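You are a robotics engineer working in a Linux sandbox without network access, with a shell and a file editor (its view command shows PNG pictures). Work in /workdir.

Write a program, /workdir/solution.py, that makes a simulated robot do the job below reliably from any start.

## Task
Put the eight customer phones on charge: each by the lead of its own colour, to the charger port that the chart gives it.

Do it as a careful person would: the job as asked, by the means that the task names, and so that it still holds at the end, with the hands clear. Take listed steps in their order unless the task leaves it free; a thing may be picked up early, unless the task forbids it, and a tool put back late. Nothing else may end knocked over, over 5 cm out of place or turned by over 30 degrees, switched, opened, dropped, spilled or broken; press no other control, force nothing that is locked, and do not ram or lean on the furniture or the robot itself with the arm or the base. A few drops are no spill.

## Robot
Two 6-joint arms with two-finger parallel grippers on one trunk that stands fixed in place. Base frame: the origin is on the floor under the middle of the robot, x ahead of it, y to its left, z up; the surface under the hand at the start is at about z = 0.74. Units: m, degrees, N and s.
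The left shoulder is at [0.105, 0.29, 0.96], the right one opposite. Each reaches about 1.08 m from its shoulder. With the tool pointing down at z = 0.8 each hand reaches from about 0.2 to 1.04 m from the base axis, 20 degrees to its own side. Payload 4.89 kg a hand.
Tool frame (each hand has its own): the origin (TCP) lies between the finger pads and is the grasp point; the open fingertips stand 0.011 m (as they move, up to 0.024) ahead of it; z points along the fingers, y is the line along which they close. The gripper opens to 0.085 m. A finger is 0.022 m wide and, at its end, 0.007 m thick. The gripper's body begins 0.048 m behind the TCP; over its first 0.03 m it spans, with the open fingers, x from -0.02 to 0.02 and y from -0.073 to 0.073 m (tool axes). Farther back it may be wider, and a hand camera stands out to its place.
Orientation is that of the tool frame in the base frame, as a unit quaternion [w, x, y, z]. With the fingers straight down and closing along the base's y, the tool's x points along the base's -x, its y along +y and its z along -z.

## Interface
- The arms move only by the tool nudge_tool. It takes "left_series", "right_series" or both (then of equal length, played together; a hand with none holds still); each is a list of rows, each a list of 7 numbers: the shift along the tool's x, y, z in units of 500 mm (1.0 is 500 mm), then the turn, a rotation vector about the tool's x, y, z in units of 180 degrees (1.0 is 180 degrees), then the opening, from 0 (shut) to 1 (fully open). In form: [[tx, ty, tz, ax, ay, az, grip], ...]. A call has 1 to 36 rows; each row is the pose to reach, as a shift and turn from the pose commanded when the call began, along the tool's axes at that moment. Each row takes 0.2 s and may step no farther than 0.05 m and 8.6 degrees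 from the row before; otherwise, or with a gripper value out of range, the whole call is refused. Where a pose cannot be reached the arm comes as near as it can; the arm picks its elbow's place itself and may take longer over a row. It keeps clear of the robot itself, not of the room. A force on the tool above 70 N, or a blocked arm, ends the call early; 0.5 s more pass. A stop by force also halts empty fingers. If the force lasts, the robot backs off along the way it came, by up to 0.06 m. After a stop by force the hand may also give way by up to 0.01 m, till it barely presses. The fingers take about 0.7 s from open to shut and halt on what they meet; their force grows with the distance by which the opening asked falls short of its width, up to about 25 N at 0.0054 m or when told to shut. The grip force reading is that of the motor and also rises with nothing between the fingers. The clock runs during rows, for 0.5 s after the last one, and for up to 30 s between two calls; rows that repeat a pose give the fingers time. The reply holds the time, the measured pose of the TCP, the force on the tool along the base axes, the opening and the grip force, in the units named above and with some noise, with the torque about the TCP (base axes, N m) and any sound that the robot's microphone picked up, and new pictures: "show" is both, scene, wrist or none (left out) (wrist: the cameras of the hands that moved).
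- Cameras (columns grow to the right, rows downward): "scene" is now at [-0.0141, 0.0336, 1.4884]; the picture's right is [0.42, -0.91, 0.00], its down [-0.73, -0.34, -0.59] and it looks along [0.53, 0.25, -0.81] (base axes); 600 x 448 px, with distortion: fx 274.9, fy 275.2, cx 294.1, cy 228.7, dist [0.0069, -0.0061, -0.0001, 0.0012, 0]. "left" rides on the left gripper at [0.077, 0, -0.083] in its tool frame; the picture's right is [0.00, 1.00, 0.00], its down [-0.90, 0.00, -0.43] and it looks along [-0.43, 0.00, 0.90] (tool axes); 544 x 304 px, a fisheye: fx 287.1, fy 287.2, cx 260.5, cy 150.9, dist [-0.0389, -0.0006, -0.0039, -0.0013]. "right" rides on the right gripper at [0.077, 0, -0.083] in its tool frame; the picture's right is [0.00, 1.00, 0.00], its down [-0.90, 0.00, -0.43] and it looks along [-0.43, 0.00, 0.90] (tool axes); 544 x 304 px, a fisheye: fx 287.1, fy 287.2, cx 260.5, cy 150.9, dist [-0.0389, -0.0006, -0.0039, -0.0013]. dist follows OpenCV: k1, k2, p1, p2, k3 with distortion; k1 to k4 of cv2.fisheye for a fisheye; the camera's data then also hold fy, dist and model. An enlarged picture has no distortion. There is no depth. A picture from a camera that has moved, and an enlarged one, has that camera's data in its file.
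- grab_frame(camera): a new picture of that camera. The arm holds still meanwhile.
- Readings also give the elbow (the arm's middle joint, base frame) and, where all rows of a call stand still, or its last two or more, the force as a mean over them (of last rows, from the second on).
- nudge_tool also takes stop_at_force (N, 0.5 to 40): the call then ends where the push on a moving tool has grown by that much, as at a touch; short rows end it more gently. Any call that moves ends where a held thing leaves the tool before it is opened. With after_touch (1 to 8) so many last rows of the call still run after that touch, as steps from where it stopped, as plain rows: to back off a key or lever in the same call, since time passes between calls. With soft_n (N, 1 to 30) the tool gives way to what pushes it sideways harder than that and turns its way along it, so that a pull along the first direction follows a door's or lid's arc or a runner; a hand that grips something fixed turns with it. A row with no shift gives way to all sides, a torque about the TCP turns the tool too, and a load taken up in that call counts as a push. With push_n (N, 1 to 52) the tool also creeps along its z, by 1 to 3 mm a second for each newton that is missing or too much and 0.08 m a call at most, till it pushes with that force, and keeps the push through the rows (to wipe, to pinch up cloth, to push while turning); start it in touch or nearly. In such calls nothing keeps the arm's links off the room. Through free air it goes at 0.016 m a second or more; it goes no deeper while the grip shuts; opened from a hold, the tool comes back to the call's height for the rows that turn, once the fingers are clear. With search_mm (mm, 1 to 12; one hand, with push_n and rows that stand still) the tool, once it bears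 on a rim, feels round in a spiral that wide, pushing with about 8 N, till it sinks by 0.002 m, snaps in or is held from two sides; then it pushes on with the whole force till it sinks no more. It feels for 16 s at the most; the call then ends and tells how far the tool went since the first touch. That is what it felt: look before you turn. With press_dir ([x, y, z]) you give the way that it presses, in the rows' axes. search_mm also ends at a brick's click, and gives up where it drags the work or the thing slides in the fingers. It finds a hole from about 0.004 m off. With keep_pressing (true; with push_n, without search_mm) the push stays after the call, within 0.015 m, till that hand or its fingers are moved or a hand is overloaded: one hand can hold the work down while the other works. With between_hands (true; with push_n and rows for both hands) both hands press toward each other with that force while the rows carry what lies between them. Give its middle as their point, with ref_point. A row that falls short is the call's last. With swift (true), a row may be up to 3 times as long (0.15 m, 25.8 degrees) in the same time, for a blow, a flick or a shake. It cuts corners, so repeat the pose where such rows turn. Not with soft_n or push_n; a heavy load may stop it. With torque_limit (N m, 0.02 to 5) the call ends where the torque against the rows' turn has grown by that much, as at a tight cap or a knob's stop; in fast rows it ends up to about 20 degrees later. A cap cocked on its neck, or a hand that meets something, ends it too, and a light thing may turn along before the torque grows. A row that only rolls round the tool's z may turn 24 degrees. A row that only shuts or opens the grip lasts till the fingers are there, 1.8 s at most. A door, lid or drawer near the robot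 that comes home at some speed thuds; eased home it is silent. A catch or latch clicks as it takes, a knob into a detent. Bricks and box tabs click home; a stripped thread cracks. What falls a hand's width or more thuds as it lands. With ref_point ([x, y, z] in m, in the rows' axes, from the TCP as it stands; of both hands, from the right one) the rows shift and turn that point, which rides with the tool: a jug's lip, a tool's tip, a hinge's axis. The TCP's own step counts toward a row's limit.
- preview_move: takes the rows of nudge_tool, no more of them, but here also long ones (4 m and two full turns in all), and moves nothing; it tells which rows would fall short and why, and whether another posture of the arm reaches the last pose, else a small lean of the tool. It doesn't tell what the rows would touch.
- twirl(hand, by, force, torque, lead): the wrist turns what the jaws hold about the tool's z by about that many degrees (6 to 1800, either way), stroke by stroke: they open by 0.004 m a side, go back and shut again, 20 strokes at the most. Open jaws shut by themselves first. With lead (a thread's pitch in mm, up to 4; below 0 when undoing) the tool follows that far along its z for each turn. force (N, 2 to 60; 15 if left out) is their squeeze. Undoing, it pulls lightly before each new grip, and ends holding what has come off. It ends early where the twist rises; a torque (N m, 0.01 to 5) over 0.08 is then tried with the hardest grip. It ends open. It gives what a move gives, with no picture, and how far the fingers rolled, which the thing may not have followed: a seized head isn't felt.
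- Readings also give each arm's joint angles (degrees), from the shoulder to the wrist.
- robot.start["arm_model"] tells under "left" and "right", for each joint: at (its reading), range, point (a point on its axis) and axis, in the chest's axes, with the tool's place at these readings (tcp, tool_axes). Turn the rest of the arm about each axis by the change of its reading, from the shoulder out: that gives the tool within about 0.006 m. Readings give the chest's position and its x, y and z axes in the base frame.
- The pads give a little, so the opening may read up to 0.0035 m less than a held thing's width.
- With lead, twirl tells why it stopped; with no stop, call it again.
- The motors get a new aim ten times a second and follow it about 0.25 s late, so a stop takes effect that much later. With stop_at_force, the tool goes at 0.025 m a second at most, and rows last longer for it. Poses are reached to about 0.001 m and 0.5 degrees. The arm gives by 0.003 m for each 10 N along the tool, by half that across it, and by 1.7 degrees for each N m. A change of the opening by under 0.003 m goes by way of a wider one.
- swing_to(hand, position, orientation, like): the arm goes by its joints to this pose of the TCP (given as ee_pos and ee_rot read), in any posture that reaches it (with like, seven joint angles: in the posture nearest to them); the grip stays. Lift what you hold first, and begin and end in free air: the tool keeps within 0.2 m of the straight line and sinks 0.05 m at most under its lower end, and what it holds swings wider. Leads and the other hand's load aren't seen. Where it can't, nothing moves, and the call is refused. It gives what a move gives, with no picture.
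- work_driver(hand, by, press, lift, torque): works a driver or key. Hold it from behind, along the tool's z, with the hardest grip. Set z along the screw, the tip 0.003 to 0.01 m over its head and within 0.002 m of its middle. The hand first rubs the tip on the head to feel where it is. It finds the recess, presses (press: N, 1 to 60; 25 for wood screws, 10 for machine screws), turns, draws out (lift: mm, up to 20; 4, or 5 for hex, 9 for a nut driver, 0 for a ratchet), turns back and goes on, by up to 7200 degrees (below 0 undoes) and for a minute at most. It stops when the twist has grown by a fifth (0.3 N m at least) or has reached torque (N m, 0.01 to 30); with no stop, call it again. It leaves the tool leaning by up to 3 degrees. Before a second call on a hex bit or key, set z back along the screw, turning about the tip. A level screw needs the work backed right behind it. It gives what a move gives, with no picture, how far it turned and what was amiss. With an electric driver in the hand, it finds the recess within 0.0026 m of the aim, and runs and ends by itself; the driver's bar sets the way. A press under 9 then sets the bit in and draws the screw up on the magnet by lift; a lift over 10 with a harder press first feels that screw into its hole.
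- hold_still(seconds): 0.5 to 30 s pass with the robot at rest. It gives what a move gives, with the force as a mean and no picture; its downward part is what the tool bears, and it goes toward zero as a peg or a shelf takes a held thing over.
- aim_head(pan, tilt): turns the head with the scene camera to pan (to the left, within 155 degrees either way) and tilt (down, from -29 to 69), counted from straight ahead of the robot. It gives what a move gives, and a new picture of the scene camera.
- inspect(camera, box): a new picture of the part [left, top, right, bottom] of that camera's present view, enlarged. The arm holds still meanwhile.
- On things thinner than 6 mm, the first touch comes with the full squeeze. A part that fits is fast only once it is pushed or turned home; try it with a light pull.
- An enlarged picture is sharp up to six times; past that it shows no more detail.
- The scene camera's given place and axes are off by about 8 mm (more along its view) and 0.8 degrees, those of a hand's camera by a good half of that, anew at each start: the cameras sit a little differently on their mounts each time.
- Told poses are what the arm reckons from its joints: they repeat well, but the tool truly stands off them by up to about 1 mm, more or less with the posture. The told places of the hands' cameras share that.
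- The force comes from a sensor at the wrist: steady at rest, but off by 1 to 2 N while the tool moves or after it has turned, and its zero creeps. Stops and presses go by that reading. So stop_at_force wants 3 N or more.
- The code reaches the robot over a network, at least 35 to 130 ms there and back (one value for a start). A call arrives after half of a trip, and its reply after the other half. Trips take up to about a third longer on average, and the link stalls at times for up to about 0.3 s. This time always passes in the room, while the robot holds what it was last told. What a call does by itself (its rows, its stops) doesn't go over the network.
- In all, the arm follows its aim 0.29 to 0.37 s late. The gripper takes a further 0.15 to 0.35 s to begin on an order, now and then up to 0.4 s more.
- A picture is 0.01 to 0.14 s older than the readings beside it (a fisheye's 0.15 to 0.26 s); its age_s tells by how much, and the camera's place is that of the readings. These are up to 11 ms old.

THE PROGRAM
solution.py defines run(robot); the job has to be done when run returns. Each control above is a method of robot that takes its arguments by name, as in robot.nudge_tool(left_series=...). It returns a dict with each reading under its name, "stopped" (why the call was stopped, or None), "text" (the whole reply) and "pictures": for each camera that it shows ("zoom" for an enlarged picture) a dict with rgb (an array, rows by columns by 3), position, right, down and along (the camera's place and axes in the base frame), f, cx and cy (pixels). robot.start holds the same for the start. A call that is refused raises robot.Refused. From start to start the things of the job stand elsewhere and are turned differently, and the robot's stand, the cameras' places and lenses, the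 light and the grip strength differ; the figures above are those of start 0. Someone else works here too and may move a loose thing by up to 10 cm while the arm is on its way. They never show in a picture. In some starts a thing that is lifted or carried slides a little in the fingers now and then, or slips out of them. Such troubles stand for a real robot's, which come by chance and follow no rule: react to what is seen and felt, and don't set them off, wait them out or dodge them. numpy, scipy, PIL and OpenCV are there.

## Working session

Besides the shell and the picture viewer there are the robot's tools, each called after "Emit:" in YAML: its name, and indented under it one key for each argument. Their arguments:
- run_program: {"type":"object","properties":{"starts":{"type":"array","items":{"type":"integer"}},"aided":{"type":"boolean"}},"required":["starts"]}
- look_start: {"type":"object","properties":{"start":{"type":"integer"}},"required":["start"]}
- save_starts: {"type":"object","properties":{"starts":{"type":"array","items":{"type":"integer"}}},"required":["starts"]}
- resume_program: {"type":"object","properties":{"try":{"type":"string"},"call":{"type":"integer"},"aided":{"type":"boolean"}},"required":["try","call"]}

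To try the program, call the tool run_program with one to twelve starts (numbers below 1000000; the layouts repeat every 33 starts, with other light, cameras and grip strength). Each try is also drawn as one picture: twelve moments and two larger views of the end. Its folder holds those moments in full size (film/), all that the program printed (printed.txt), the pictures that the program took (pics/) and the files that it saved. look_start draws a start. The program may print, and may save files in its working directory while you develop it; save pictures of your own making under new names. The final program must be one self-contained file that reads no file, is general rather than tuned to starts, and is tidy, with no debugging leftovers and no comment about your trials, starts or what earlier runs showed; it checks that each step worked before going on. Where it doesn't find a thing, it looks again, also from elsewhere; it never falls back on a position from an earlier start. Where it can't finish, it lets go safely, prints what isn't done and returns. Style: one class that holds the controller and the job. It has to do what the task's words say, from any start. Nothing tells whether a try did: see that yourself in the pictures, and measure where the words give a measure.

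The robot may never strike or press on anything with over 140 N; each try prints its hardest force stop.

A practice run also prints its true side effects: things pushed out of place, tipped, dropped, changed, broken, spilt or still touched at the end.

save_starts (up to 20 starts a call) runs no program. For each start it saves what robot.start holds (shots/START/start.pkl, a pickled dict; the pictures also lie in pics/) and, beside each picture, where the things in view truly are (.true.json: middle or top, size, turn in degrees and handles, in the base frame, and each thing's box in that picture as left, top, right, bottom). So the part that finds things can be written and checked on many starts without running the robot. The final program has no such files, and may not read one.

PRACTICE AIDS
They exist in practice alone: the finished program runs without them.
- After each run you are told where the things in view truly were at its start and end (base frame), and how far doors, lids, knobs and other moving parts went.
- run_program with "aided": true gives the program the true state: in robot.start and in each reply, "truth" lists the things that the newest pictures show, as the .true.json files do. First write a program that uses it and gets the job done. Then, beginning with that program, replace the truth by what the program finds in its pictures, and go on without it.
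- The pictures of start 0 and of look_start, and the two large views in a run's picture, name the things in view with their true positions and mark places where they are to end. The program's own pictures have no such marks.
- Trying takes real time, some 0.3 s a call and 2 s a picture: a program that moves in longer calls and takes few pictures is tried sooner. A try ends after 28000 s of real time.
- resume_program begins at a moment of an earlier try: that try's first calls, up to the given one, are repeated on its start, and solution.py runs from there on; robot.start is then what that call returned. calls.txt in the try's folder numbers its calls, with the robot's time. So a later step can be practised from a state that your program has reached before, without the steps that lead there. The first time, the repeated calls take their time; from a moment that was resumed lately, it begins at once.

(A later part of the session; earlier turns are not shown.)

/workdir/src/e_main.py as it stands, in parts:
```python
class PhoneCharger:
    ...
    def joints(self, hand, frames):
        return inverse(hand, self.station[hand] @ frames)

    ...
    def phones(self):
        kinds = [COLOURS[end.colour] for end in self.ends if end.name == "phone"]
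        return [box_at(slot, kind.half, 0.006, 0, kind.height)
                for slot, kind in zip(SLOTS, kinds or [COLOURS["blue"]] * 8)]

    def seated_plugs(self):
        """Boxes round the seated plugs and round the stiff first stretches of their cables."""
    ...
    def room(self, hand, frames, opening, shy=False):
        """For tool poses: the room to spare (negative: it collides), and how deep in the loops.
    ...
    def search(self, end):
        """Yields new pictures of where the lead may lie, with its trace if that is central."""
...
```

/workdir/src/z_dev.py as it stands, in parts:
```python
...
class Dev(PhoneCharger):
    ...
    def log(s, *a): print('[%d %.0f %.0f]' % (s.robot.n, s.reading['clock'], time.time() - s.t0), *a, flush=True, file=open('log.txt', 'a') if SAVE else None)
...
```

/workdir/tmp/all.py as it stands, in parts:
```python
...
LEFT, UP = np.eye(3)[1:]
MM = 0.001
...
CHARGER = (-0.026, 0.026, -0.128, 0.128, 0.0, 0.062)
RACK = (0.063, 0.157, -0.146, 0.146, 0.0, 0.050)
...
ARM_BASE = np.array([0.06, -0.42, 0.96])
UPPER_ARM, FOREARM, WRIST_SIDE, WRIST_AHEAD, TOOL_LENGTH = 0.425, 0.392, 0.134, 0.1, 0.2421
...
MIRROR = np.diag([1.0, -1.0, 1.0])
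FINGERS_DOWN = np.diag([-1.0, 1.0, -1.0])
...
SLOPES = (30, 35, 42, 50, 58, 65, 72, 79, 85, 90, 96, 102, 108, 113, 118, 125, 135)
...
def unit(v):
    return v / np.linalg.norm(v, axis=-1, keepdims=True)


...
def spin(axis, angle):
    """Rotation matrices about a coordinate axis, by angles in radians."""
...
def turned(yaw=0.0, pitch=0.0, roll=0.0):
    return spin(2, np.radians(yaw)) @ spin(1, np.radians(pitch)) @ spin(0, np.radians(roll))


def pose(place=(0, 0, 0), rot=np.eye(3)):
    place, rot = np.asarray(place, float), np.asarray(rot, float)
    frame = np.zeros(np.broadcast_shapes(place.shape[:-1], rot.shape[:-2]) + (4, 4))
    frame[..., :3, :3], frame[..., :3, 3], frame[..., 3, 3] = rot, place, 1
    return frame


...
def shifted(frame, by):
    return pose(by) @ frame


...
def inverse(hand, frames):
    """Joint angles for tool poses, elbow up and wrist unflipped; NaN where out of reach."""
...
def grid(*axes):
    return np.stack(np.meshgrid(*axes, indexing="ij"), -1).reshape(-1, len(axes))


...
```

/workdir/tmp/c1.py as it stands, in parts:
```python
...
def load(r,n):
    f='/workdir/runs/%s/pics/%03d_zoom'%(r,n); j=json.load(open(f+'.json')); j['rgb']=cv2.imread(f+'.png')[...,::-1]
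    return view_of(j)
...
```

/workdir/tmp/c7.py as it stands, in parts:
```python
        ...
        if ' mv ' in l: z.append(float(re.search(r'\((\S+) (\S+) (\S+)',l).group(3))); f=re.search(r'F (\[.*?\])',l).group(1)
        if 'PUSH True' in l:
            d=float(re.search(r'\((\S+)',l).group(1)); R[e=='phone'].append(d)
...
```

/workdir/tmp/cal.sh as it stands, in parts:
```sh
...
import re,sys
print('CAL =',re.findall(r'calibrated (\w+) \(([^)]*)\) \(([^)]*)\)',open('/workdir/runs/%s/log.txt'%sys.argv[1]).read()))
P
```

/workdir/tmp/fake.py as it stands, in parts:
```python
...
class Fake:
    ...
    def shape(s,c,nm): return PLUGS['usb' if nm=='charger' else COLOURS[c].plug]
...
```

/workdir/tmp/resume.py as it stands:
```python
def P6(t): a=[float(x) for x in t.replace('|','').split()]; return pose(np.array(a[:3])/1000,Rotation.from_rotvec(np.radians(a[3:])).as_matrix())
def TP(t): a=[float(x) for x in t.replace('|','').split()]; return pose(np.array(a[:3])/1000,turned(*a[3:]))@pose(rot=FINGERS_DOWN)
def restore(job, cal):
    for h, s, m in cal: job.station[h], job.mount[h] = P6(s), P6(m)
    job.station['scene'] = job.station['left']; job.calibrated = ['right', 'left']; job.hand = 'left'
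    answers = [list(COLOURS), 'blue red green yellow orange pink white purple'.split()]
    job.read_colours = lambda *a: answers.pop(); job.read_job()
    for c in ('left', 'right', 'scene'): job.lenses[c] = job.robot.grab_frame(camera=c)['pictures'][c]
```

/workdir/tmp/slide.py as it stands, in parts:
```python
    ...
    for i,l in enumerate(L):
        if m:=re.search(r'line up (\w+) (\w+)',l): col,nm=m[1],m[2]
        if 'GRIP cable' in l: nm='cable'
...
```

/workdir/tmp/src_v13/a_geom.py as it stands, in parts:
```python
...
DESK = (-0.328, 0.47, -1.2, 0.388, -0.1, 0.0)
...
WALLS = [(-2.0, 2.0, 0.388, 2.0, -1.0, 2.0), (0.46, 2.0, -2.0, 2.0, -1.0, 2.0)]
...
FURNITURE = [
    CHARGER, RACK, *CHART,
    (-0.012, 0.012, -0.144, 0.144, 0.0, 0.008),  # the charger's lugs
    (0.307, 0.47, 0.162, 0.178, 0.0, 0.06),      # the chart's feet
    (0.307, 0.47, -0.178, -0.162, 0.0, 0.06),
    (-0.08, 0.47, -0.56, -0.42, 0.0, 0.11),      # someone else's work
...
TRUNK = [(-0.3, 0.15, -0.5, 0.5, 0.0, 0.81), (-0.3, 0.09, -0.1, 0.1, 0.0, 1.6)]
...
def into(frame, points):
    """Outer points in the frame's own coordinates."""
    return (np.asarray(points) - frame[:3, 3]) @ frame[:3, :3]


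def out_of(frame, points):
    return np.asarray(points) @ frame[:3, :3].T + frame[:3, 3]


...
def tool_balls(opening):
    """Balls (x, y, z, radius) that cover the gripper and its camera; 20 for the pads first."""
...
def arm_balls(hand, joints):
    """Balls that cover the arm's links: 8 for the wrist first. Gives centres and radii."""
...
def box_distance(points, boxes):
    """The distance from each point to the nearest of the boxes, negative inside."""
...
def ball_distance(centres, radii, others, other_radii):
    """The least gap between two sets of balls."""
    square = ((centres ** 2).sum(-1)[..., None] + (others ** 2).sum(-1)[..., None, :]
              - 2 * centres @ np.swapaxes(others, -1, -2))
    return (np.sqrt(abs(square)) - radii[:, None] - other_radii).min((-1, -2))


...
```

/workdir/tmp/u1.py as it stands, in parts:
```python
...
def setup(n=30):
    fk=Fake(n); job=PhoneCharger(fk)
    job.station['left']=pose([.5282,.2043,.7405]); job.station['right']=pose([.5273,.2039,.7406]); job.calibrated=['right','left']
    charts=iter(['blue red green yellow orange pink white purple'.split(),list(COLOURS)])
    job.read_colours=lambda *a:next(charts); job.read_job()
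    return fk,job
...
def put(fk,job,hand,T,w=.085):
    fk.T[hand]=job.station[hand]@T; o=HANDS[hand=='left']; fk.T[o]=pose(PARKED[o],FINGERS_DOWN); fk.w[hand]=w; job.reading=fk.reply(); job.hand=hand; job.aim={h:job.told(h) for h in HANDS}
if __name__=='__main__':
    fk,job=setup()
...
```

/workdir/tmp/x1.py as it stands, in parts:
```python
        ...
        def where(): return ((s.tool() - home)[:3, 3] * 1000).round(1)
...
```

```bash
cd /workdir; sed -n 160,262p src/a_geom.py; cat > tmp/u2.py <<'EOF'
exec(open('/workdir/tmp/u1.py').read().split("if __name__")[0]); exec(open('/workdir/tmp/resume.py').read())
fk,job=setup()
names=['DESK','WALL1','WALL2','CHARGER','RACK','CH1','CH2','CH3','CH4','lugs','foot1','foot2','work1','work2']+['ph%d'%i for i in range(8)]
for f in sorted(glob.glob('runs/0[0-9][0-9]_*/log.txt')):
    L=open(f).read().split('\n'); last=-9
    for i,l in enumerate(L):
        m=re.search(r'calibrated (\w+) \(([^)]*)\)',l)
        if m: job.station[m[1]]=P6(m[2])
        if ('leant on' in l or 'was blocked' in l) and i>last+6:
            last=i; m=re.search(r'mv (.) +\d+ \(([^)]*)\)',l); h={'l':'left','r':'right'}[m[1]]; T=TP(m[2]); put(fk,job,h,T)
            j=job.joints(h,T[None]); arm,r=arm_balls(h,j); A=into(job.station[h],arm[0]); boxes=[DESK,*WALLS,*FURNITURE,*job.phones()]
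            d=np.array([box_distance(A,[b])-r for b in boxes]+[box_distance(arm[0],[b])-r for b in TRUNK])[:,:18]
            o=np.argsort(d.min(1))[:3]; tb=tool_balls(.02); tl=out_of(T,tb[:,:3])
            print(f[5:-8],re.findall(r'the \w+ (\w+) leant on something, up to (\d+)',l),'H' if 'hardest' in l else '', 'B' if 'blocked' in l else '',m[2],'S',(job.station[h][:2,3]*1000).round(),'j',np.degrees(j[0]).round(),'room %.0f'%(1000*job.room(h,T[None],.02)[0][0]))
            print('     ',*['%s b%d %.0f at %s;'%((names+['TR0','TR1'])[k],d[k].argmin(),d[k].min()*1000,(arm[0][d[k].argmin()]*1000).round()) for k in o],'self %.0f'%(1000*ball_distance(tl[None],tb[:,3],A[None,8:15],r[8:15])[0]))
EOF
python tmp/u2.py
```

```text
    turn = Rotation.from_matrix(a[:3, :3].T @ b[:3, :3]).magnitude()
    return np.linalg.norm(a[:3, 3] - b[:3, 3]), np.degrees(turn)


def forward(hand, joints):
    q1, q2, q3, q4, q5, q6 = np.moveaxis(joints, -1, 0)
    nod = q2 + q3 - q4
    wrist = np.stack([
        UPPER_ARM * np.sin(q2) + FOREARM * np.sin(q2 + q3) + WRIST_AHEAD * np.cos(nod),
        np.full_like(q1, WRIST_SIDE),
        UPPER_ARM * np.cos(q2) + FOREARM * np.cos(q2 + q3) - WRIST_AHEAD * np.sin(nod)], -1)
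    rot = spin(2, q1) @ spin(1, nod) @ spin(0, np.pi / 2 - q5) @ FINGERS_DOWN @ spin(2, q6)
    place = ARM_BASE + (spin(2, q1) @ wrist[..., None])[..., 0] + TOOL_LENGTH * rot[..., 2]
    return pose(place @ MIRROR, MIRROR @ rot @ MIRROR) if hand == "left" else pose(place, rot)


def inverse(hand, frames):
    """Joint angles for tool poses, elbow up and wrist unflipped; NaN where out of reach."""
    place, rot = frames[..., :3, 3], frames[..., :3, :3]
    if hand == "left":
        place, rot = place @ MIRROR, MIRROR @ rot @ MIRROR
    x, y, z = np.moveaxis(place - TOOL_LENGTH * rot[..., 2] - ARM_BASE, -1, 0)
    with np.errstate(invalid="ignore"):
        q1 = np.arctan2(y, x) - np.arcsin(WRIST_SIDE / np.hypot(x, y))
        rot = spin(2, -q1) @ rot
        lean, nod = np.arcsin(rot[..., 1, 2]), np.arctan2(-rot[..., 0, 2], -rot[..., 2, 2])
        roll = FINGERS_DOWN @ spin(0, -lean) @ spin(1, -nod) @ rot
        out = np.sqrt(x * x + y * y - WRIST_SIDE ** 2) - WRIST_AHEAD * np.cos(nod)
        up = z + WRIST_AHEAD * np.sin(nod)
        stretch = (out ** 2 + up ** 2 - UPPER_ARM ** 2 - FOREARM ** 2) / (2 * UPPER_ARM * FOREARM)
        q3 = np.arccos(np.where(stretch < 1.02, np.minimum(stretch, 1), np.nan))
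        q2 = (np.arctan2(out, up)
              - np.arctan2(FOREARM * np.sin(q3), UPPER_ARM + FOREARM * np.cos(q3)))
    return np.stack([q1, q2, q3, q2 + q3 - nod, np.pi / 2 - lean,
                     np.arctan2(roll[..., 1, 0], roll[..., 0, 0])], -1)


def tool_balls(opening):
    """Balls (x, y, z, radius) that cover the gripper and its camera; 20 for the pads first."""
    half = opening / 2
    balls = [(x, side * (half + 0.0035), z, 0.0045)
             for x, side, z in product((-0.007, 0.007), (-1, 1), np.linspace(0.0185, -0.01, 5))]
    for side in (-1, 1):
        balls += [(0, side * (half + 0.017), -0.026, 0.016),
                  (0, side * (0.040 + half / 3), -0.048, 0.019),
                  (0, side * (0.045 + half / 4), -0.068, 0.020), (0, side * 0.020, -0.060, 0.021),
                  (0, side * 0.022, -0.088, 0.028)]
    balls += [(0, 0, z, 0.041) for z in (-0.108, -0.135, -0.165, -0.195, -0.225)]
    balls += [(0, 0, -0.255, 0.050), (0.083, 0, -0.094, 0.020), (0.055, 0, -0.108, 0.012),
              (-0.042, 0, -0.085, 0.021), (-0.042, 0, -0.100, 0.021)]
    return np.array(balls)


def arm_balls(hand, joints):
    """Balls that cover the arm's links: 8 for the wrist first. Gives centres and radii."""
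    q1, q2, q3, q4 = np.moveaxis(joints[..., :4], -1, 0)
    base = spin(2, q1)
    side = base[..., 1]
    upper, fore, ahead = ((base @ spin(1, q))[..., 2]
                          for q in (q2, q2 + q3, q2 + q3 - q4 + np.pi / 2))
    elbow = UPPER_ARM * upper + 0.007 * side
    wrist = elbow + FOREARM * fore
    balls = [(wrist + s * side, 0.044) for s in (-0.018, 0.02, 0.055, 0.09)]
    balls += [(wrist + 0.127 * side + s * ahead, 0.044) for s in (-0.018, 0.02, 0.05, 0.08)]
    balls += [(elbow + s * fore, 0.044) for s in np.linspace(0.06, 0.35, 7)]
    balls += [(elbow + s * side, 0.062) for s in (0.015, 0.08, 0.145)]
    balls += [(0.138 * side + s * upper, 0.062) for s in np.linspace(0, 0.36, 6)]
    balls += [(0.07 * side, 0.065)] + [(0 * side - s * UP, 0.11) for s in (0, 0.07, 0.14)]
    centres = np.stack([centre for centre, _ in balls], -2) + ARM_BASE
    return centres @ MIRROR if hand == "left" else centres, np.array([r for _, r in balls])


def box_distance(points, boxes):
    """The distance from each point to the nearest of the boxes, negative inside."""
    x, y, z = np.moveaxis(np.asarray(points, np.float32), -1, 0).copy()
    nearest = np.ones_like(x)
    for x0, x1, y0, y1, z0, z1 in np.asarray(boxes, np.float32):
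        gaps = np.maximum(x0 - x, x - x1), np.maximum(y0 - y, y - y1), np.maximum(z0 - z, z - z1)
        outside = np.sqrt(sum(np.maximum(gap, 0) ** 2 for gap in gaps))
        nearest = np.minimum(nearest, outside + np.minimum(np.maximum.reduce(gaps), 0))
    return nearest


def ball_distance(centres, radii, others, other_radii):
    """The least gap between two sets of balls."""
    square = ((centres ** 2).sum(-1)[..., None] + (others ** 2).sum(-1)[..., None, :]
              - 2 * centres @ np.swapaxes(others, -1, -2))
    return (np.sqrt(abs(square)) - radii[:, None] - other_radii).min((-1, -2))


def box_at(point, half_x, half_y, below, above):
    x, y, z = point
    return x - half_x, x + half_x, y - half_y, y + half_y, z - below, z + above


def box_corners(box):
    return np.array(list(product(box[0:2], box[2:4], box[4:6])))


def grid(*axes):
    return np.stack(np.meshgrid(*axes, indexing="ij"), -1).reshape(-1, len(axes))


017_start183 [('forearm', '4')]   219.0 -180.1 41.9 | -132 25 0 S [528. 254.] j [  24.   51.   77.  136.  114. -110.] room 22
      ph7 b1 59 at [631. 136. 988.]; ph6 b0 63 at [647. 171. 988.]; ph4 b0 75 at [647. 171. 988.]; self 92
018_start240 [('forearm', '74')] H B 89.8 -16.5 161.5 | 21 -88 -21 S [579. 254.] j [  8.  56. 119. 263.  99.   1.] room -3
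      DESK b4 7 at [423. 236. 792.]; CHARGER b0 64 at [443. 379. 810.]; lugs b0 92 at [443. 379. 810.]; self 35
021_start265 [('forearm', '73')] H B 87.3 -134.1 164.1 | 31 -82 1 S [679. 254.] j [ 29.  63.  79. 216. 150.  14.] room 5
      CHARGER b0 15 at [610. 133. 842.]; DESK b4 40 at [536.   8. 825.]; lugs b0 66 at [610. 133. 842.]; self 35
021_start270 [('forearm', '105')] H B -24.8 40.9 90.1 | -5 -70 7 S [628. 254.] j [  0.  55. 135. 260.  93.  -1.] room 7
      DESK b4 17 at [335. 284. 803.]; TR0 b4 141 at [335. 284. 803.]; WALL1 b0 167 at [342. 429. 820.]; self 34
021_start272 [('forearm', '22')]   94.9 67.1 157.6 | 25 -81 18 S [679. 306.] j [  8.  58.  95. 229. 140.   8.] room -1
      CHARGER b0 22 at [597. 356. 838.]; DESK b4 35 at [572. 213. 821.]; lugs b0 69 at [597. 356. 838.]; self 38
023_start283 [('forearm', '42')] H  -1.7 -388.0 29.6 | 106 51 -1 S [628. 203.] j [ 28.  58.  89. 188.  57. 147.] room 6
      CHARGER b0 18 at [572. 158. 856.]; DESK b4 60 at [491.  37. 844.]; lugs b0 73 at [572. 158. 856.]; self 61
027_start367 []  B -169.4 -41.1 164.0 | -3 -52 34 S [528. 304.] j [ 39.  13. 153. 188. 147.  42.] room 28
      TR1 b6 50 at [ 157.  167. 1010.]; TR0 b4 132 at [108. 207. 986.]; DESK b0 207 at [213. 309. 992.]; self 56
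027_start385 [('forearm', '8')]   286.4 -241.7 26.9 | -145 35 -0 S [628. 204.] j [  28.   85.   15.  117.  121. -122.] room 2
      ph7 b0 12 at [783.  55. 935.]; ph6 b13 32 at [696.  81. 950.]; ph5 b13 67 at [696.  81. 950.]; self 97
027_start391 [('forearm', '5')]   94.2 -129.7 162.0 | 38 -79 -4 S [628. 204.] j [ 34.  60.  82. 205. 156.  26.] room 3
      CHARGER b0 23 at [568.  88. 860.]; DESK b4 59 at [479. -28. 844.]; lugs b0 77 at [568.  88. 860.]; self 35
```

```bash
cd /workdir; cat > tmp/u3.py <<'EOF'
exec(open('/workdir/tmp/u1.py').read().split("if __name__")[0]); exec(open('/workdir/tmp/resume.py').read())
fk,job=setup()
names=['DESK','WALL1','WALL2','CHARGER','RACK','CH1','CH2','CH3','CH4','lugs','foot1','foot2','work1','work2']+['ph%d'%i for i in range(8)]
rec=[]
for f in sorted(glob.glob('runs/0[12][0-9]_*/log.txt')):
    st={}
    for i,l in enumerate(open(f)):
        m=re.search(r'calibrated (\w+) \(([^)]*)\)',l)
        if m: st[m[1]]=P6(m[2])
        m=re.search(r'^\[(\d+).*mv (.) +\d+ \(([^)]*)\)',l)
        if m and m[2]=='l' and 'left' in st:
            rec.append((f[5:-8],int(m[1]),'leant on' in l,st['left'],[float(x) for x in m[3].replace('|','').split()]))
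S=np.array([r[3] for r in rec]); A=np.array([r[4] for r in rec]); T=pose(A[:,:3]/1000,turned(*A[:,3:].T))@pose(rot=FINGERS_DOWN)
J=inverse('left',S@T); pickle.dump((rec,S,T,J),open('tmp/poses.pkl','wb')); print(len(rec))
q1,q2,q3,q4=J.T[:4]; base=spin(2,q1); side=base[...,1]
upper,fore,ahead=((base@spin(1,q))[...,2] for q in (q2,q2+q3,q2+q3-q4+np.pi/2))
wrist=UPPER_ARM*upper+.007*side+FOREARM*fore+ARM_BASE
def st(p,v=False): p=p@MIRROR; return np.einsum('nij,ni->nj',S[:,:3,:3],p if v else p-S[:,:3,3])
boxes=[DESK,*WALLS,*FURNITURE,*job.phones()]
for nm,c,ax in (('w1',st(wrist),st(-side,1)),('w2',st(wrist+.127*side),st(-ahead,1)),('w3',T[:,:3,3]-.2421*T[:,:3,2],-T[:,:3,2])):
    near=np.where(box_distance(c+.04*ax,boxes)<.075)[0]; u=unit(np.cross(ax[near],[.1,.2,.9])); v=np.cross(ax[near],u); a=np.linspace(0,2*np.pi,48)
    L,R=.07,.042
    prof=[(s,R) for s in np.linspace(0,L,15)]+[(L,r) for r in np.linspace(0,R,9)]
    Pn=np.concatenate([c[near,None]+s*ax[near,None]+r*(np.cos(a)[:,None]*u[:,None]+np.sin(a)[:,None]*v[:,None]) for s,r in prof],1)
    D_=np.array([box_distance(Pn,[b]) for b in boxes]); d=D_.min((0,2)); print(nm,len(near)); seen=set()
    for k in np.argsort(d):
        r=rec[near[k]]; key=(r[0],r[1]//12,r[2])
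        if key in seen: continue
        seen.add(key)
        if len(seen)>22: break
        b,p=np.unravel_index(D_[:,k].argmin(),D_[:,k].shape); print('  ',r[0],r[1],'LEAN' if r[2] else '','%.1f'%(d[k]*1000),names[b],(np.array(prof[p//48])*1000).round())
EOF
python tmp/u3.py
```

```text
43802
w1 4227
   016_start25 131  -18.6 WALL1 [70. 42.]
   014_start107 106  -15.8 WALL1 [70. 42.]
   021_start270 625  -15.5 WALL1 [70. 42.]
   027_start384 131  -14.9 WALL1 [70. 42.]
   012_start8 377  -14.9 WALL1 [70. 42.]
   021_start272 428  -14.7 WALL1 [70. 42.]
   018_start252 119  -14.1 WALL1 [70. 42.]
   027_start287 141  -13.3 WALL1 [70. 42.]
   013_start114 150  -13.2 WALL1 [70. 42.]
   016_start190 39  -13.0 WALL1 [70. 42.]
   015_start156 275  -12.6 WALL1 [70. 42.]
   023_start285 134  -12.4 WALL1 [70. 42.]
   026_start331 358  -12.4 WALL1 [70. 42.]
   021_start272 481  -12.3 WALL1 [70. 42.]
   023_start272 209  -12.0 WALL1 [70. 42.]
   016_start124 37  -12.0 WALL1 [70. 42.]
   014_start107 447  -11.9 WALL1 [70. 42.]
   012_start25 206  -11.7 WALL1 [70. 42.]
   014_start107 442  -11.6 WALL1 [70. 42.]
   015_start164 127  -11.4 WALL1 [70. 42.]
   017_start177 140  -11.2 WALL1 [70. 42.]
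   026_start359 160  -11.1 WALL1 [70. 42.]
w2 376
   023_start268 277  -4.7 DESK [70. 42.]
   021_start270 641  -3.4 DESK [70. 42.]
   018_start240 318 LEAN -1.9 DESK [70. 42.]
   021_start270 642 LEAN -1.9 DESK [70. 42.]
   021_start270 480  -1.5 DESK [70. 42.]
   023_start272 221  -1.4 DESK [70. 42.]
   018_start234 300  -1.4 DESK [70. 42.]
   018_start234 299  -1.4 DESK [70. 42.]
   015_start148 257  -1.3 DESK [70. 42.]
   015_start140 259  -0.2 DESK [70. 42.]
   013_start105 205  -0.1 DESK [70. 42.]
   010_start12 406  1.1 DESK [70. 42.]
   017_start176 74  1.2 DESK [70. 42.]
   013_start124 404  1.3 DESK [70. 42.]
   026_start346 234  1.4 DESK [70. 42.]
   021_start272 629  1.8 DESK [70. 42.]
   017_start223 282  2.1 DESK [70. 42.]
   014_start3 392  2.9 DESK [70. 42.]
   014_start3 421  3.0 DESK [70. 42.]
   017_start172 188  3.3 DESK [70. 42.]
   021_start271 198  3.4 DESK [70. 42.]
   012_start3 317  3.6 DESK [70. 42.]
w3 575
   021_start269 359  -19.9 CH4 [70. 42.]
   018_start183 242  -17.4 CH4 [70. 42.]
   013_start114 314  -17.1 CH4 [70. 42.]
   027_start371 166  -14.6 WALL1 [70. 42.]
   023_start285 239  -12.9 CH4 [70. 42.]
   018_start246 448  -12.7 CH4 [70. 42.]
   013_start112 83  -10.9 CH4 [70. 42.]
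   021_start276 196  -10.8 WALL1 [70. 42.]
   026_start340 252  -9.9 CH4 [70. 42.]
   026_start340 326  -9.3 CH4 [70. 42.]
   011_start27 73  -8.3 CH4 [70. 42.]
   017_start179 225  -7.4 CH4 [70. 42.]
   017_start183 81  -7.3 CH4 [70. 42.]
   027_start384 124  -7.1 WALL1 [70. 42.]
   023_start289 95  -6.7 CH4 [70. 42.]
   012_start29 253  -6.6 WALL1 [70. 42.]
   015_start163 199  -6.5 CH4 [70. 42.]
   012_start29 248  -6.1 WALL1 [70. 42.]
   018_start240 123  -5.8 CH4 [70. 42.]
   013_start108 146  -5.8 CH4 [70. 42.]
   021_start257 83  -5.3 CH4 [70. 42.]
   027_start367 299  -4.9 CH4 [70. 42.]
```

```bash
cd /workdir; sed -i 's/^boxes=\[DESK,\*WALLS,\*FURNITURE,\*job.phones()\]/boxes=[DESK,*WALLS,*FURNITURE,*job.phones()]; boxes[1]=(-.33,2,.388,2,-1,float(sys.argv[3])); boxes[8]=(*boxes[8][:5],.33)/; s/L,R=.07,.042/L,R=float(sys.argv[1]),float(sys.argv[2])/; s/print(.  .,r\[0\],r\[1\]/print((Pn[k,p]*1000).round(),r[0],r[1]/; s/len(seen)>22/len(seen)>(26 if nm=="w1" else 10)/' tmp/u3.py; python tmp/u3.py .07 .042 .3
```

```text
43802
w1 3478
[-62. 402. 286.] 021_start272 428  -14.0 WALL1 [70. 42.]
[-285.  402.  285.] 027_start384 131  -14.0 WALL1 [70. 42.]
[-245.  401.  275.] 027_start287 141  -13.3 WALL1 [70. 42.]
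[-300.  400.  210.] 026_start331 358  -12.4 WALL1 [70. 42.]
[-255.  400.  286.] 021_start272 481  -12.3 WALL1 [70. 42.]
[-270.  400.  283.] 018_start252 119  -11.9 WALL1 [70. 42.]
[-258.  399.  241.] 015_start164 127  -11.4 WALL1 [70. 42.]
[-259.  400.  289.] 023_start285 134  -11.3 WALL1 [70. 42.]
[-56. 399. 289.] 014_start107 106  -10.7 WALL1 [70. 42.]
[-136.  398.  286.] 027_start367 162  -10.1 WALL1 [70. 42.]
[-258.  398.  288.] 023_start285 129  -10.1 WALL1 [70. 42.]
[-185.  398.  288.] 012_start9 434  -10.1 WALL1 [70. 42.]
[-140.  398.  273.] 013_start103 164  -9.8 WALL1 [70. 42.]
[-307.  398.  279.] 013_start118 661  -9.7 WALL1 [70. 42.]
[-104.  398.  275.] 021_start272 667  -9.6 WALL1 [70. 42.]
[-317.  398.  278.] 013_start118 830  -9.5 WALL1 [70. 42.]
[-304.  397.  252.] 023_start288 198  -9.5 WALL1 [70. 42.]
[-289.  397.  282.] 023_start292 177  -9.3 WALL1 [70. 42.]
[-278.  397.  288.] 012_start8 377  -9.2 WALL1 [70. 42.]
[-140.  397.  268.] 023_start268 166  -9.1 WALL1 [70. 42.]
[-139.  397.  285.] 017_start169 162  -9.1 WALL1 [70. 42.]
[-142.  397.  284.] 027_start367 149  -9.0 WALL1 [70. 42.]
[-304.  397.  260.] 023_start246 59  -9.0 WALL1 [70. 42.]
[-312.  397.  261.] 021_start282 47  -8.8 WALL1 [70. 42.]
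[-121.  397.  291.] 013_start114 150  -8.7 WALL1 [70. 42.]
[-319.  397.  274.] 013_start114 135  -8.6 WALL1 [70. 42.]
w2 376
[-273.  -84.   -5.] 023_start268 277  -4.7 DESK [70. 42.]
[-272.   29.   -3.] 021_start270 641  -3.4 DESK [70. 42.]
[-117.  -24.   -2.] 018_start240 318 LEAN -1.9 DESK [70. 42.]
[-271.   32.   -2.] 021_start270 642 LEAN -1.9 DESK [70. 42.]
[-273.   67.   -2.] 021_start270 480  -1.5 DESK [70. 42.]
[-272.   39.   -1.] 023_start272 221  -1.4 DESK [70. 42.]
[-273.   45.   -1.] 018_start234 300  -1.4 DESK [70. 42.]
[-273.   45.   -1.] 018_start234 299  -1.4 DESK [70. 42.]
[-271.   34.   -1.] 015_start148 257  -1.3 DESK [70. 42.]
[-272.   34.   -0.] 015_start140 259  -0.2 DESK [70. 42.]
w3 522
[ 394. -192.  289.] 021_start269 359  -19.9 CH4 [70. 42.]
[ 391. -195.  288.] 018_start183 242  -17.4 CH4 [70. 42.]
[ 391. -195.  289.] 013_start114 314  -17.1 CH4 [70. 42.]
[ 387. -200.  294.] 023_start285 239  -12.9 CH4 [70. 42.]
[ 387. -203.  290.] 018_start246 448  -12.7 CH4 [70. 42.]
[-235.  399.  246.] 021_start276 196  -10.8 WALL1 [70. 42.]
[385. -80. 319.] 013_start112 83  -10.8 CH4 [70. 42.]
[ 384. -204.  289.] 026_start340 252  -9.9 CH4 [70. 42.]
[ 381. -179.  323.] 017_start179 225  -7.4 CH4 [70. 42.]
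[-171.  395.  281.] 027_start384 124  -7.1 WALL1 [70. 42.]
```

View /workdir/runs/027_start391/film.png

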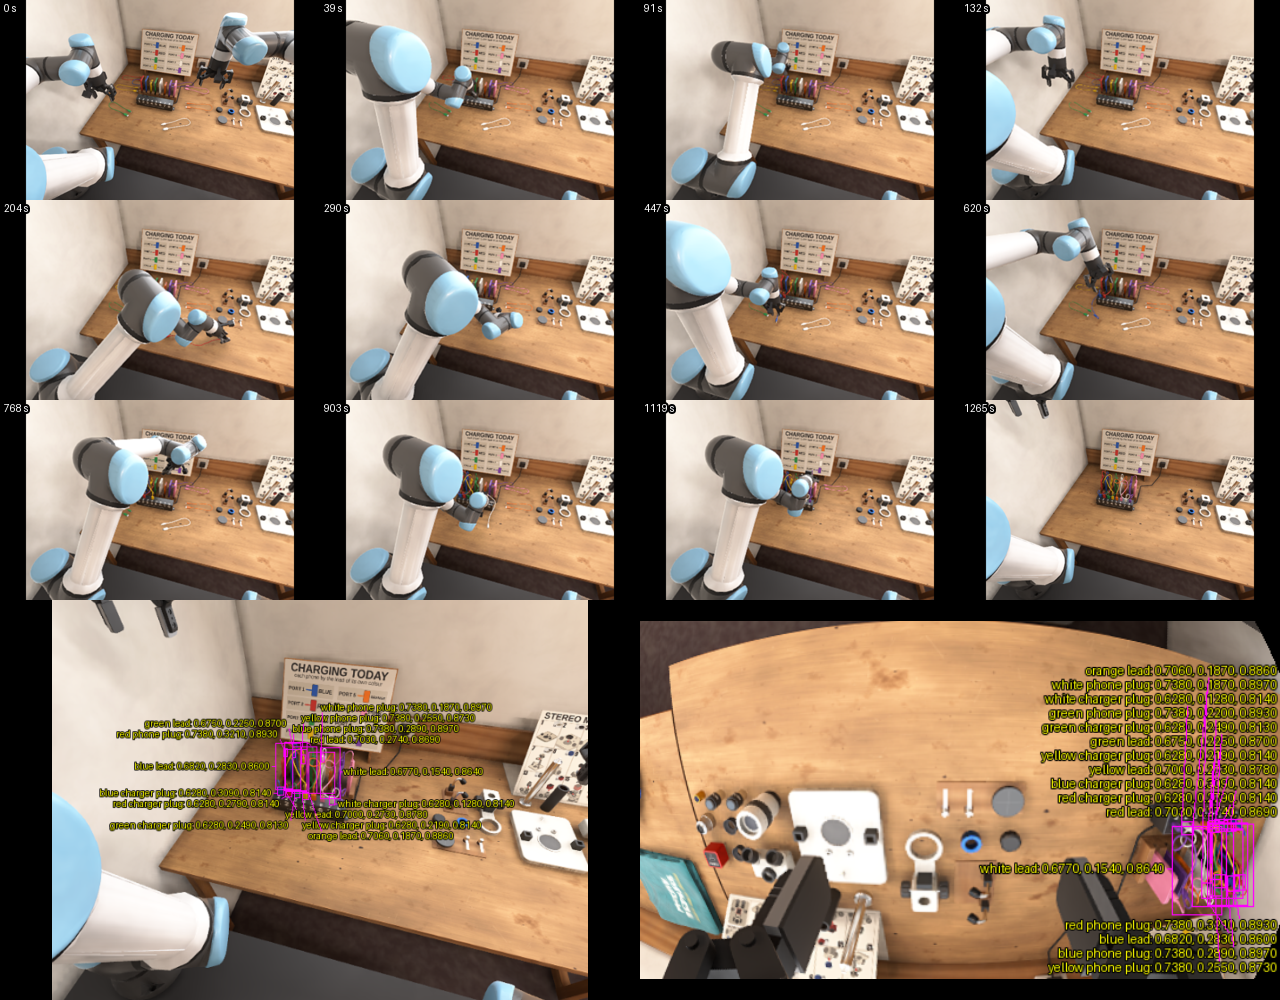

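```bash
cd /workdir; cat > tmp/u3.py <<'EOF'
exec(open('/workdir/tmp/u1.py').read().split("if __name__")[0]); exec(open('/workdir/tmp/resume.py').read())
fk,job=setup()
rec=[]
for f in sorted(glob.glob('runs/0[12][0-9]_*/log.txt')):
    st={}; seated=frozenset(); cur=None
    for i,l in enumerate(open(f)):
        m=re.search(r'calibrated (\w+) \(([^)]*)\)',l)
        if m: st[m[1]]=P6(m[2])
        m=re.search(r'line up (\w+) (\w+)',l)
        if m: cur=(m[1],m[2])
        if 'PUSH True' in l: seated=seated|{cur}
        m=re.search(r'^\[(\d+).*mv (.) +\d+ \(([^)]*)\)',l)
        if m and m[2]=='l' and 'left' in st:
            rec.append((f[5:-8],int(m[1]),'leant on' in l,st['left'],[float(x) for x in m[3].replace('|','').split()],seated))
S=np.array([r[3] for r in rec]); A=np.array([r[4] for r in rec]); T=pose(A[:,:3]/1000,turned(*A[:,3:].T))@pose(rot=FINGERS_DOWN)
J=inverse('left',S@T); pickle.dump((rec,S,T,J),open('tmp/poses.pkl','wb')); print(len(rec))
q1,q2,q3,q4=J.T[:4]; base=spin(2,q1); side=base[...,1]
upper,fore,ahead=((base@spin(1,q))[...,2] for q in (q2,q2+q3,q2+q3-q4+np.pi/2))
wrist=UPPER_ARM*upper+.007*side+FOREARM*fore+ARM_BASE
def st(p,v=False): p=p@MIRROR; return np.einsum('nij,ni->nj',S[:,:3,:3],p if v else p-S[:,:3,3])
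names=['DESK','CHARGER','RACK']+['ph%d'%i for i in range(8)]; boxes=[DESK,CHARGER,RACK,*job.phones()]; keys=[None]*11
for e in job.ends:
    e.seated=True; boxes+=job.seated_plugs(); e.seated=None; keys+=2*[(e.colour,e.name)]; names+=[e.colour+e.name,e.colour+e.name+'-cable']
there=np.array([[k is None or k in r[5] for r in rec] for k in keys])
for nm,c,ax in (('w1',st(wrist),st(-side,1)),('w2',st(wrist+.127*side),st(-ahead,1)),('w3',T[:,:3,3]-.2421*T[:,:3,2],-T[:,:3,2])):
    near=np.where(box_distance(c+.04*ax,boxes)<.075)[0]; u=unit(np.cross(ax[near],[.1,.2,.9])); v=np.cross(ax[near],u); a=np.linspace(0,2*np.pi,48)
    if not len(near): continue
    L,R=float(sys.argv[1]),float(sys.argv[2])
    prof=[(s,R) for s in np.linspace(-.06,L,27)]+[(L,r) for r in np.linspace(0,R,9)]
    Pn=np.concatenate([c[near,None]+s*ax[near,None]+r*(np.cos(a)[:,None]*u[:,None]+np.sin(a)[:,None]*v[:,None]) for s,r in prof],1)
    D_=np.array([box_distance(Pn,[b]) for b in boxes])+~there[:,near,None]; d=D_.min((0,2)); print(nm,len(near)); seen=set()
    for k in np.argsort(d):
        r=rec[near[k]]; key=(r[0],r[1]//12,r[2])
        if key in seen: continue
        seen.add(key)
        if len(seen)>(24 if nm=='w1' else 6) and not r[2]: continue
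        b,p=np.unravel_index(D_[:,k].argmin(),D_[:,k].shape); print('  ',r[0],r[1],'LEAN' if r[2] else '','%.1f'%(d[k]*1000),names[b],(np.array(prof[p//48])*1000).round(),'charger %.1f'%(1000*D_[1,k].min()))
EOF
python tmp/u3.py .07 .042
```

```text
43802
w1 197
   023_start283 356 LEAN -1.3 orangecharger-cable [70. 42.] charger 12.3
   027_start391 590  -0.9 purplecharger-cable [60. 42.] charger 8.5
   027_start391 589 LEAN -0.7 purplecharger-cable [60. 42.] charger 9.5
   018_start223 443  0.6 ph7 [70. 42.] charger 112.1
   023_start283 355  0.9 orangecharger-cable [70. 42.] charger 27.8
   027_start391 587 LEAN 1.5 purplecharger-cable [60. 42.] charger 15.6
   021_start265 433 LEAN 3.2 CHARGER [70. 42.] charger 3.2
   027_start391 586  3.8 purplecharger-cable [65. 42.] charger 24.8
   026_start350 384  4.6 purplecharger-cable [70. 42.] charger 25.5
   026_start350 383  4.7 purplecharger-cable [70. 42.] charger 25.5
   013_start105 746  5.2 whitecharger-cable [65. 42.] charger 13.2
   017_start223 388  5.8 ph7 [70. 42.] charger 116.7
   021_start265 437  5.9 CHARGER [70. 42.] charger 5.9
   012_start21 502  8.0 ph7 [70. 42.] charger 71.0
   013_start105 743  9.1 whitecharger-cable [60. 42.] charger 15.1
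   021_start265 446  9.5 purplecharger-cable [70. 42.] charger 36.4
   013_start105 762  10.0 whitecharger-cable [65. 42.] charger 20.1
   013_start105 727  10.5 pinkcharger-cable [70. 42.] charger 14.4
   023_start289 388  11.2 ph7 [70. 42.] charger 125.1
   027_start385 454 LEAN 11.4 ph7 [35. 42.] charger 139.1
   013_start124 548  11.5 ph7 [70. 42.] charger 127.2
   027_start384 365  12.4 ph7 [70. 42.] charger 89.6
   021_start271 377  13.0 ph7 [70. 42.] charger 120.5
   017_start172 367  13.5 ph7 [70. 42.] charger 117.9
   017_start183 499 LEAN 15.5 purplephone-cable [10. 42.] charger 142.2
   021_start272 547 LEAN 18.2 CHARGER [70. 42.] charger 18.2
   018_start240 318 LEAN 27.5 DESK [-60.  42.] charger 64.8
   027_start385 456 LEAN 41.6 purplephone-cable [65. 42.] charger 166.1
w2 403
   023_start268 277  -4.7 DESK [70. 42.] charger 205.0
   021_start270 641  -3.4 DESK [70. 42.] charger 207.3
   018_start240 318 LEAN -1.9 DESK [70. 42.] charger 87.7
   021_start270 642 LEAN -1.9 DESK [70. 42.] charger 208.7
   021_start270 480  -1.5 DESK [70. 42.] charger 206.7
   023_start272 221  -1.4 DESK [70. 42.] charger 205.4
   021_start272 547 LEAN 18.5 DESK [70. 42.] charger 40.7
   021_start265 433 LEAN 22.8 DESK [70. 42.] charger 126.2
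w3 270
   017_start166 295  -3.8 ph7 [65. 42.] charger 15.6
   026_start331 391  -3.1 ph7 [70. 42.] charger 16.7
   013_start107 288  -2.5 ph3 [50. 42.] charger 19.9
   013_start107 287  -2.4 ph3 [50. 42.] charger 20.0
   010_start1 338  -1.8 bluecharger-cable [-50.  42.] charger 33.6
   012_start8 454  -1.2 bluecharger-cable [-45.  42.] charger 30.8
```

```bash
cd /workdir; cat > tmp/u4.py <<'EOF'
exec(open('/workdir/tmp/u1.py').read().split("if __name__")[0])
fk,job=setup(); rec,S,T,J=pickle.load(open('tmp/poses.pkl','rb'))
q1,q2,q3,q4=J.T[:4]; base=spin(2,q1); side=base[...,1]
upper,fore,ahead=((base@spin(1,q))[...,2] for q in (q2,q2+q3,q2+q3-q4+np.pi/2))
wrist=UPPER_ARM*upper+.007*side+FOREARM*fore+ARM_BASE
def st(p,v=False): p=p@MIRROR; return np.einsum('nij,ni->nj',S[:,:3,:3],p if v else p-S[:,:3,3])
cyl=dict(w1=(st(wrist),st(-side,1),-.12,.07,.042),w2=(st(wrist+.127*side),st(-ahead,1),-.1,.065,.042),w3=(T[:,:3,3]-.2421*T[:,:3,2],-T[:,:3,2],-.1,.065,.04),fore=(st(wrist),st(-fore,1),0,.39,.042))
pts={}
def edge(b): 
    g=grid(np.linspace(b[0],b[1],12),np.linspace(b[2],b[3],int((b[3]-b[2])/.005)+2),[b[5]]); return g
pts['CHARGER']=(None,edge(CHARGER)); pts['RACK']=(None,edge(RACK))
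for i,b in enumerate(job.phones()): pts['ph%d'%i]=(None,edge(b))
for e in job.ends: pts[e.colour+e.name]=((e.colour,e.name),e.socket+np.arange(0,float(sys.argv[1]),2)[:,None]*MM*UP)
def dist(k,nm,P):
    c,ax,lo,hi,R=cyl[nm]; d=P-c[k][...,None,:]; s=(d*ax[k][...,None,:]).sum(-1); r=np.linalg.norm(d-s[...,None]*ax[k][...,None,:],axis=-1); a=np.maximum(lo-s,s-hi); b=r-R
    return np.hypot(np.maximum(a,0),np.maximum(b,0))+np.minimum(np.maximum(a,b),0),s,r
for k,r in enumerate(rec):
    if r[2]:
        o=[]
        for nm in cyl:
            for b,(key,P) in pts.items():
                if key is None or key in r[5]:
                    d,s,rr=dist(k,nm,P); i=d.argmin(); o.append((round(d[i]*1000),nm,b,'s%.0f r%.0f'%(s[i]*1000,rr[i]*1000),'h%d'%(2*i) if key else ''))
        print(r[0],r[1],*['%d %s %s %s %s;'%x for x in sorted(o)[:3]])
print('free')
for nm in cyl:
  for kind in ('charger','phone'):
    ks=np.arange(len(rec)); best=np.ones(len(rec))
    for b,(key,P) in pts.items():
        if key and key[1]==kind: best=np.minimum(best,dist(ks,nm,P[::2])[0].min(1)+np.array([key not in r[5] for r in rec]))
    best=np.nan_to_num(best,nan=1); seen={}
    for k in np.argsort(best)[:200]: seen.setdefault((rec[k][0],rec[k][1]//12),'%s:%d%s %.0f'%(rec[k][0].replace('start',''),rec[k][1],'L'*rec[k][2],best[k]*1000))
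    print(nm,kind,*list(seen.values())[:10],sep=' | ')
EOF
python tmp/u4.py 62
```

```text
017_start183 497 5 w1 purplephone s13 r47 h60; 14 w1 whitephone s75 r55 h60; 23 fore purplephone s-23 r43 h60;
017_start183 498 -7 w1 purplephone s13 r35 h60; 7 w1 whitephone s75 r47 h60; 15 fore purplephone s-15 r34 h60;
017_start183 499 -8 w1 purplephone s13 r34 h60; 7 w1 whitephone s75 r46 h60; 15 fore purplephone s-15 r33 h60;
017_start183 500 36 w1 purplephone s24 r78 h60; 43 w1 whitephone s86 r82 h60; 50 fore purplephone s-40 r72 h60;
018_start240 318 55 w3 yellowcharger s-154 r53 h60; 63 w3 whitecharger s-154 r72 h60; 64 w3 greencharger s-154 r75 h60;
018_start240 319 55 w3 yellowcharger s-154 r53 h60; 63 w3 whitecharger s-154 r72 h60; 64 w3 greencharger s-154 r75 h60;
018_start240 320 93 w3 CHARGER s-169 r103 ; 93 w3 yellowcharger s-193 r52 h60; 98 w3 greencharger s-192 r74 h60;
021_start265 433 3 w1 CHARGER s72 r45 ; 12 w1 purplecharger s66 r54 h40; 22 w1 whitecharger s92 r41 h26;
021_start265 434 5 w1 CHARGER s73 r46 ; 10 w1 purplecharger s71 r51 h40; 27 w1 whitecharger s97 r41 h22;
021_start265 435 7 w1 CHARGER s71 r49 ; 17 w1 purplecharger s65 r59 h42; 21 w1 whitecharger s91 r44 h42;
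021_start265 436 12 w1 CHARGER s74 r53 ; 15 w1 purplecharger s64 r57 h50; 20 w1 whitecharger s90 r42 h50;
021_start270 642 149 w3 CHARGER s-249 r49 ; 154 w3 yellowcharger s-254 r47 h60; 156 w3 redcharger s-256 r51 h60;
021_start272 547 18 w1 CHARGER s74 r60 ; 35 w1 bluecharger s84 r74 h34; 36 w1 redcharger s54 r78 h34;
021_start272 548 19 w1 CHARGER s74 r60 ; 35 w1 bluecharger s84 r74 h34; 36 w1 redcharger s54 r78 h34;
023_start283 356 1 w1 orangecharger s71 r42 h32; 12 w1 CHARGER s72 r54 ; 21 w1 whitecharger s18 r63 h54;
023_start283 357 15 w1 yellowcharger s81 r53 h60; 22 w1 orangecharger s54 r64 h60; 37 w1 greencharger s107 r44 h60;
027_start385 452 12 fore purplephone s70 r54 h60; 12 w1 ph7 s35 r54 ; 19 fore ph7 s39 r61 ;
027_start385 453 11 fore purplephone s69 r53 h60; 12 w1 ph7 s34 r54 ; 19 fore ph7 s39 r61 ;
027_start385 454 11 w1 ph7 s36 r53 ; 13 fore purplephone s70 r55 h60; 18 fore ph7 s45 r60 ;
027_start385 455 13 fore purplephone s73 r55 h60; 16 w1 ph7 s35 r58 ; 20 fore ph7 s56 r62 ;
027_start385 456 30 w1 purplephone s66 r72 h60; 37 fore purplephone s58 r79 h60; 48 w1 ph7 s48 r90 ;
027_start391 587 1 w1 purplecharger s61 r43 h58; 16 w1 CHARGER s72 r57 ; 16 w1 whitecharger s86 r41 h26;
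027_start391 588 -2 w1 purplecharger s62 r40 h50; 9 w1 CHARGER s69 r51 ; 17 w1 whitecharger s87 r40 h18;
027_start391 589 -2 w1 purplecharger s62 r40 h52; 9 w1 CHARGER s69 r51 ; 17 w1 whitecharger s87 r41 h18;
free
w1 | charger | 027_391:589L -2 | 023_283:356L 1 | 027_391:587L 1 | 021_265:446 5 | 026_350:384 7 | 013_105:746 7 | 026_350:383 7 | 021_265:439 8 | 026_360:424 10 | 013_105:743 11
w1 | phone | 017_183:499L -8 | 018_244:394 -1 | 013_118:491 7 | 013_118:492 8 | 027_385:464 11 | 013_105:379 11 | 013_112:585 14 | 017_183:440 18 | 026_348:377 19 | 018_183:331 19
w2 | charger | 017_166:295 18 | 026_331:392 20 | 013_105:615 20 | 013_116:395 22 | 010_1:338 23 | 010_1:367 24 | 013_114:399 25 | 013_107:288 26 | 013_107:287 26 | 018_244:290 27
w2 | phone | 018_244:395 -7 | 013_118:491 -1 | 013_118:492 -0 | 013_112:585 8 | 027_385:379 15 | 015_154:372 15 | 023_286:357 16 | 026_331:477 16 | 018_251:304 17 | 017_166:405 18
w3 | charger | 010_1:367 -13 | 010_1:338 -13 | 012_8:454 -11 | 014_2:464 -10 | 010_1:522 -10 | 011_1:249 -10 | 010_1:418 -9 | 015_156:372 -8 | 012_29:412 -8 | 013_114:399 -7
w3 | phone | 013_114:401 10 | 010_1:522 13 | 014_107:336 15 | 014_112:274 15 | 010_1:337 15 | 017_176:196 16 | 010_1:414 17 | 014_107:335 17 | 010_1:368 17 | 011_1:251 19
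fore | charger | 023_283:356L 34 | 027_391:590 35 | 027_391:587L 38 | 013_105:746 38 | 013_105:743 40 | 013_105:730 43 | 013_105:762 44 | 021_265:433L 47 | 018_252:371 47 | 018_252:372 48
fore | phone | 027_385:453L 11 | 018_244:395 12 | 017_183:499L 15 | 013_118:491 19 | 013_118:492 20 | 021_282:321 21 | 027_385:464 22 | 013_116:411 24 | 018_251:304 24 | 012_3:635 26
```

```bash
cd /workdir; cat > tmp/u5.py <<'EOF'
exec(open('/workdir/tmp/u1.py').read().split("if __name__")[0]); exec(open('/workdir/tmp/resume.py').read())
fk,job=setup()
def rims(T,S):
    J=inverse('left',S@T); q1,q2,q3,q4=J[:4]; base=spin(2,q1); side=base[...,1]
    upper,fore,ahead=((base@spin(1,q))[...,2] for q in (q2,q2+q3,q2+q3-q4+np.pi/2))
    wrist=UPPER_ARM*upper+.007*side+FOREARM*fore+ARM_BASE; a=np.linspace(0,2*np.pi,36)[:,None]; out=[]
    for c,ax in ((wrist,-side),(wrist+.127*side,-ahead)):
        u=unit(np.cross(ax,[.1,.2,.9])); v=np.cross(ax,u); out+=[c+s*ax+r*(np.cos(a)*u+np.sin(a)*v) for s,r in ((.066,.041),(.04,.042),(.01,.042),(.066,.02))]
    return into(S,np.vstack(out)@MIRROR)
rows=[]
for f in sorted(glob.glob('runs/02[0-9]_*/log.txt')):
    st={}; mv=[]; cur=None
    for e in job.ends: e.seated=None
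    for i,l in enumerate(open(f)):
        m=re.search(r'calibrated (\w+) \(([^)]*)\)',l)
        if m: st[m[1]]=P6(m[2])
        m=re.search(r'line up (\w+) (\w+)',l)
        if m: cur=(m[1],m[2])
        m=re.search(r'GRIP \w+ (\w+) direct \d slope (\d+)',l)
        if m: hand,slope=m[1],int(m[2])
        m=re.search(r'^\[(\d+).*mv (.) +\d+ \(([^)]*)\)',l)
        if m: mv.append((TP(m[3]),'went since' in l))
        m=re.search(r'PUSH (\w+) calls (\d+)',l)
        if m:
            if hand=='left':
                P=mv[-int(m[2]):]; boxes=[DESK,CHARGER,RACK,*job.phones(),*job.seated_plugs()]; e=[e for e in job.ends if (e.colour,e.name)==cur][0]
                home=shifted(P[0][0],-(e.shape.tip[-1,0]+.0025)*UP); r0=rims(home,st['left'])
                rows.append((cur[1]=='phone',slope,box_distance(r0,boxes).min()*1000,1000*(r0[:,2].min()-min(rims(p,st['left'])[:,2].min() for p,_ in P)),any(s for _,s in P)))
            if m[1]=='True': [e for e in job.ends if (e.colour,e.name)==cur][0].seated=True
R=np.array(rows,float)
for ph in (0,1):
    print('phone' if ph else 'charger')
    for s in SLOPES:
        r=R[(R[:,0]==ph)&(R[:,1]==s)]
        if len(r): print(s,len(r),'gap',np.sort(r[:,2])[:12].round(),'med %.0f'%np.median(r[:,2]),'sag',np.percentile(r[:,3],[50,90,100]).round(),'search %.2f'%r[:,4].mean())
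EOF
python tmp/u5.py
```

```text
charger
30 8 gap [130. 154. 164. 167. 170. 173. 177. 200.] med 169 sag [ 3.  7. 10.] search 0.38
35 48 gap [102. 137. 142. 145. 146. 150. 151. 151. 152. 152. 152. 152.] med 156 sag [ 5.  6. 28.] search 0.08
42 264 gap [80. 83. 84. 86. 88. 88. 90. 92. 92. 94. 94. 99.] med 119 sag [ 6. 12. 25.] search 0.13
50 26 gap [52. 66. 67. 72. 73. 75. 76. 81. 82. 85. 85. 85.] med 86 sag [ 8. 12. 12.] search 0.00
58 22 gap [37. 38. 38. 39. 42. 43. 45. 46. 47. 47. 48. 48.] med 48 sag [ 5. 12. 46.] search 0.05
65 24 gap [11. 12. 15. 15. 15. 19. 20. 20. 20. 20. 20. 20.] med 20 sag [10. 14. 18.] search 0.21
phone
30 2 gap [187. 209.] med 198 sag [4. 4. 4.] search 0.00
35 20 gap [151. 151. 175. 175. 186. 193. 195. 195. 196. 198. 198. 199.] med 198 sag [1. 7. 9.] search 0.10
42 167 gap [111. 130. 132. 133. 133. 133. 133. 134. 134. 134. 134. 134.] med 165 sag [ 2.  7. 10.] search 0.02
50 53 gap [107. 111. 112. 112. 115. 117. 118. 119. 120. 121. 122. 123.] med 144 sag [ 3.  6. 10.] search 0.00
58 79 gap [75. 80. 84. 85. 86. 88. 88. 90. 92. 93. 95. 95.] med 116 sag [ 4.  7. 13.] search 0.08
65 50 gap [46. 63. 63. 65. 67. 68. 70. 71. 71. 72. 72. 73.] med 89 sag [ 4.  7. 23.] search 0.02
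72 41 gap [15. 19. 22. 24. 25. 30. 30. 31. 31. 31. 32. 33.] med 43 sag [ 5. 11. 46.] search 0.22
79 1 gap [3.] med 3 sag [-0. -0. -0.] search 0.00
```

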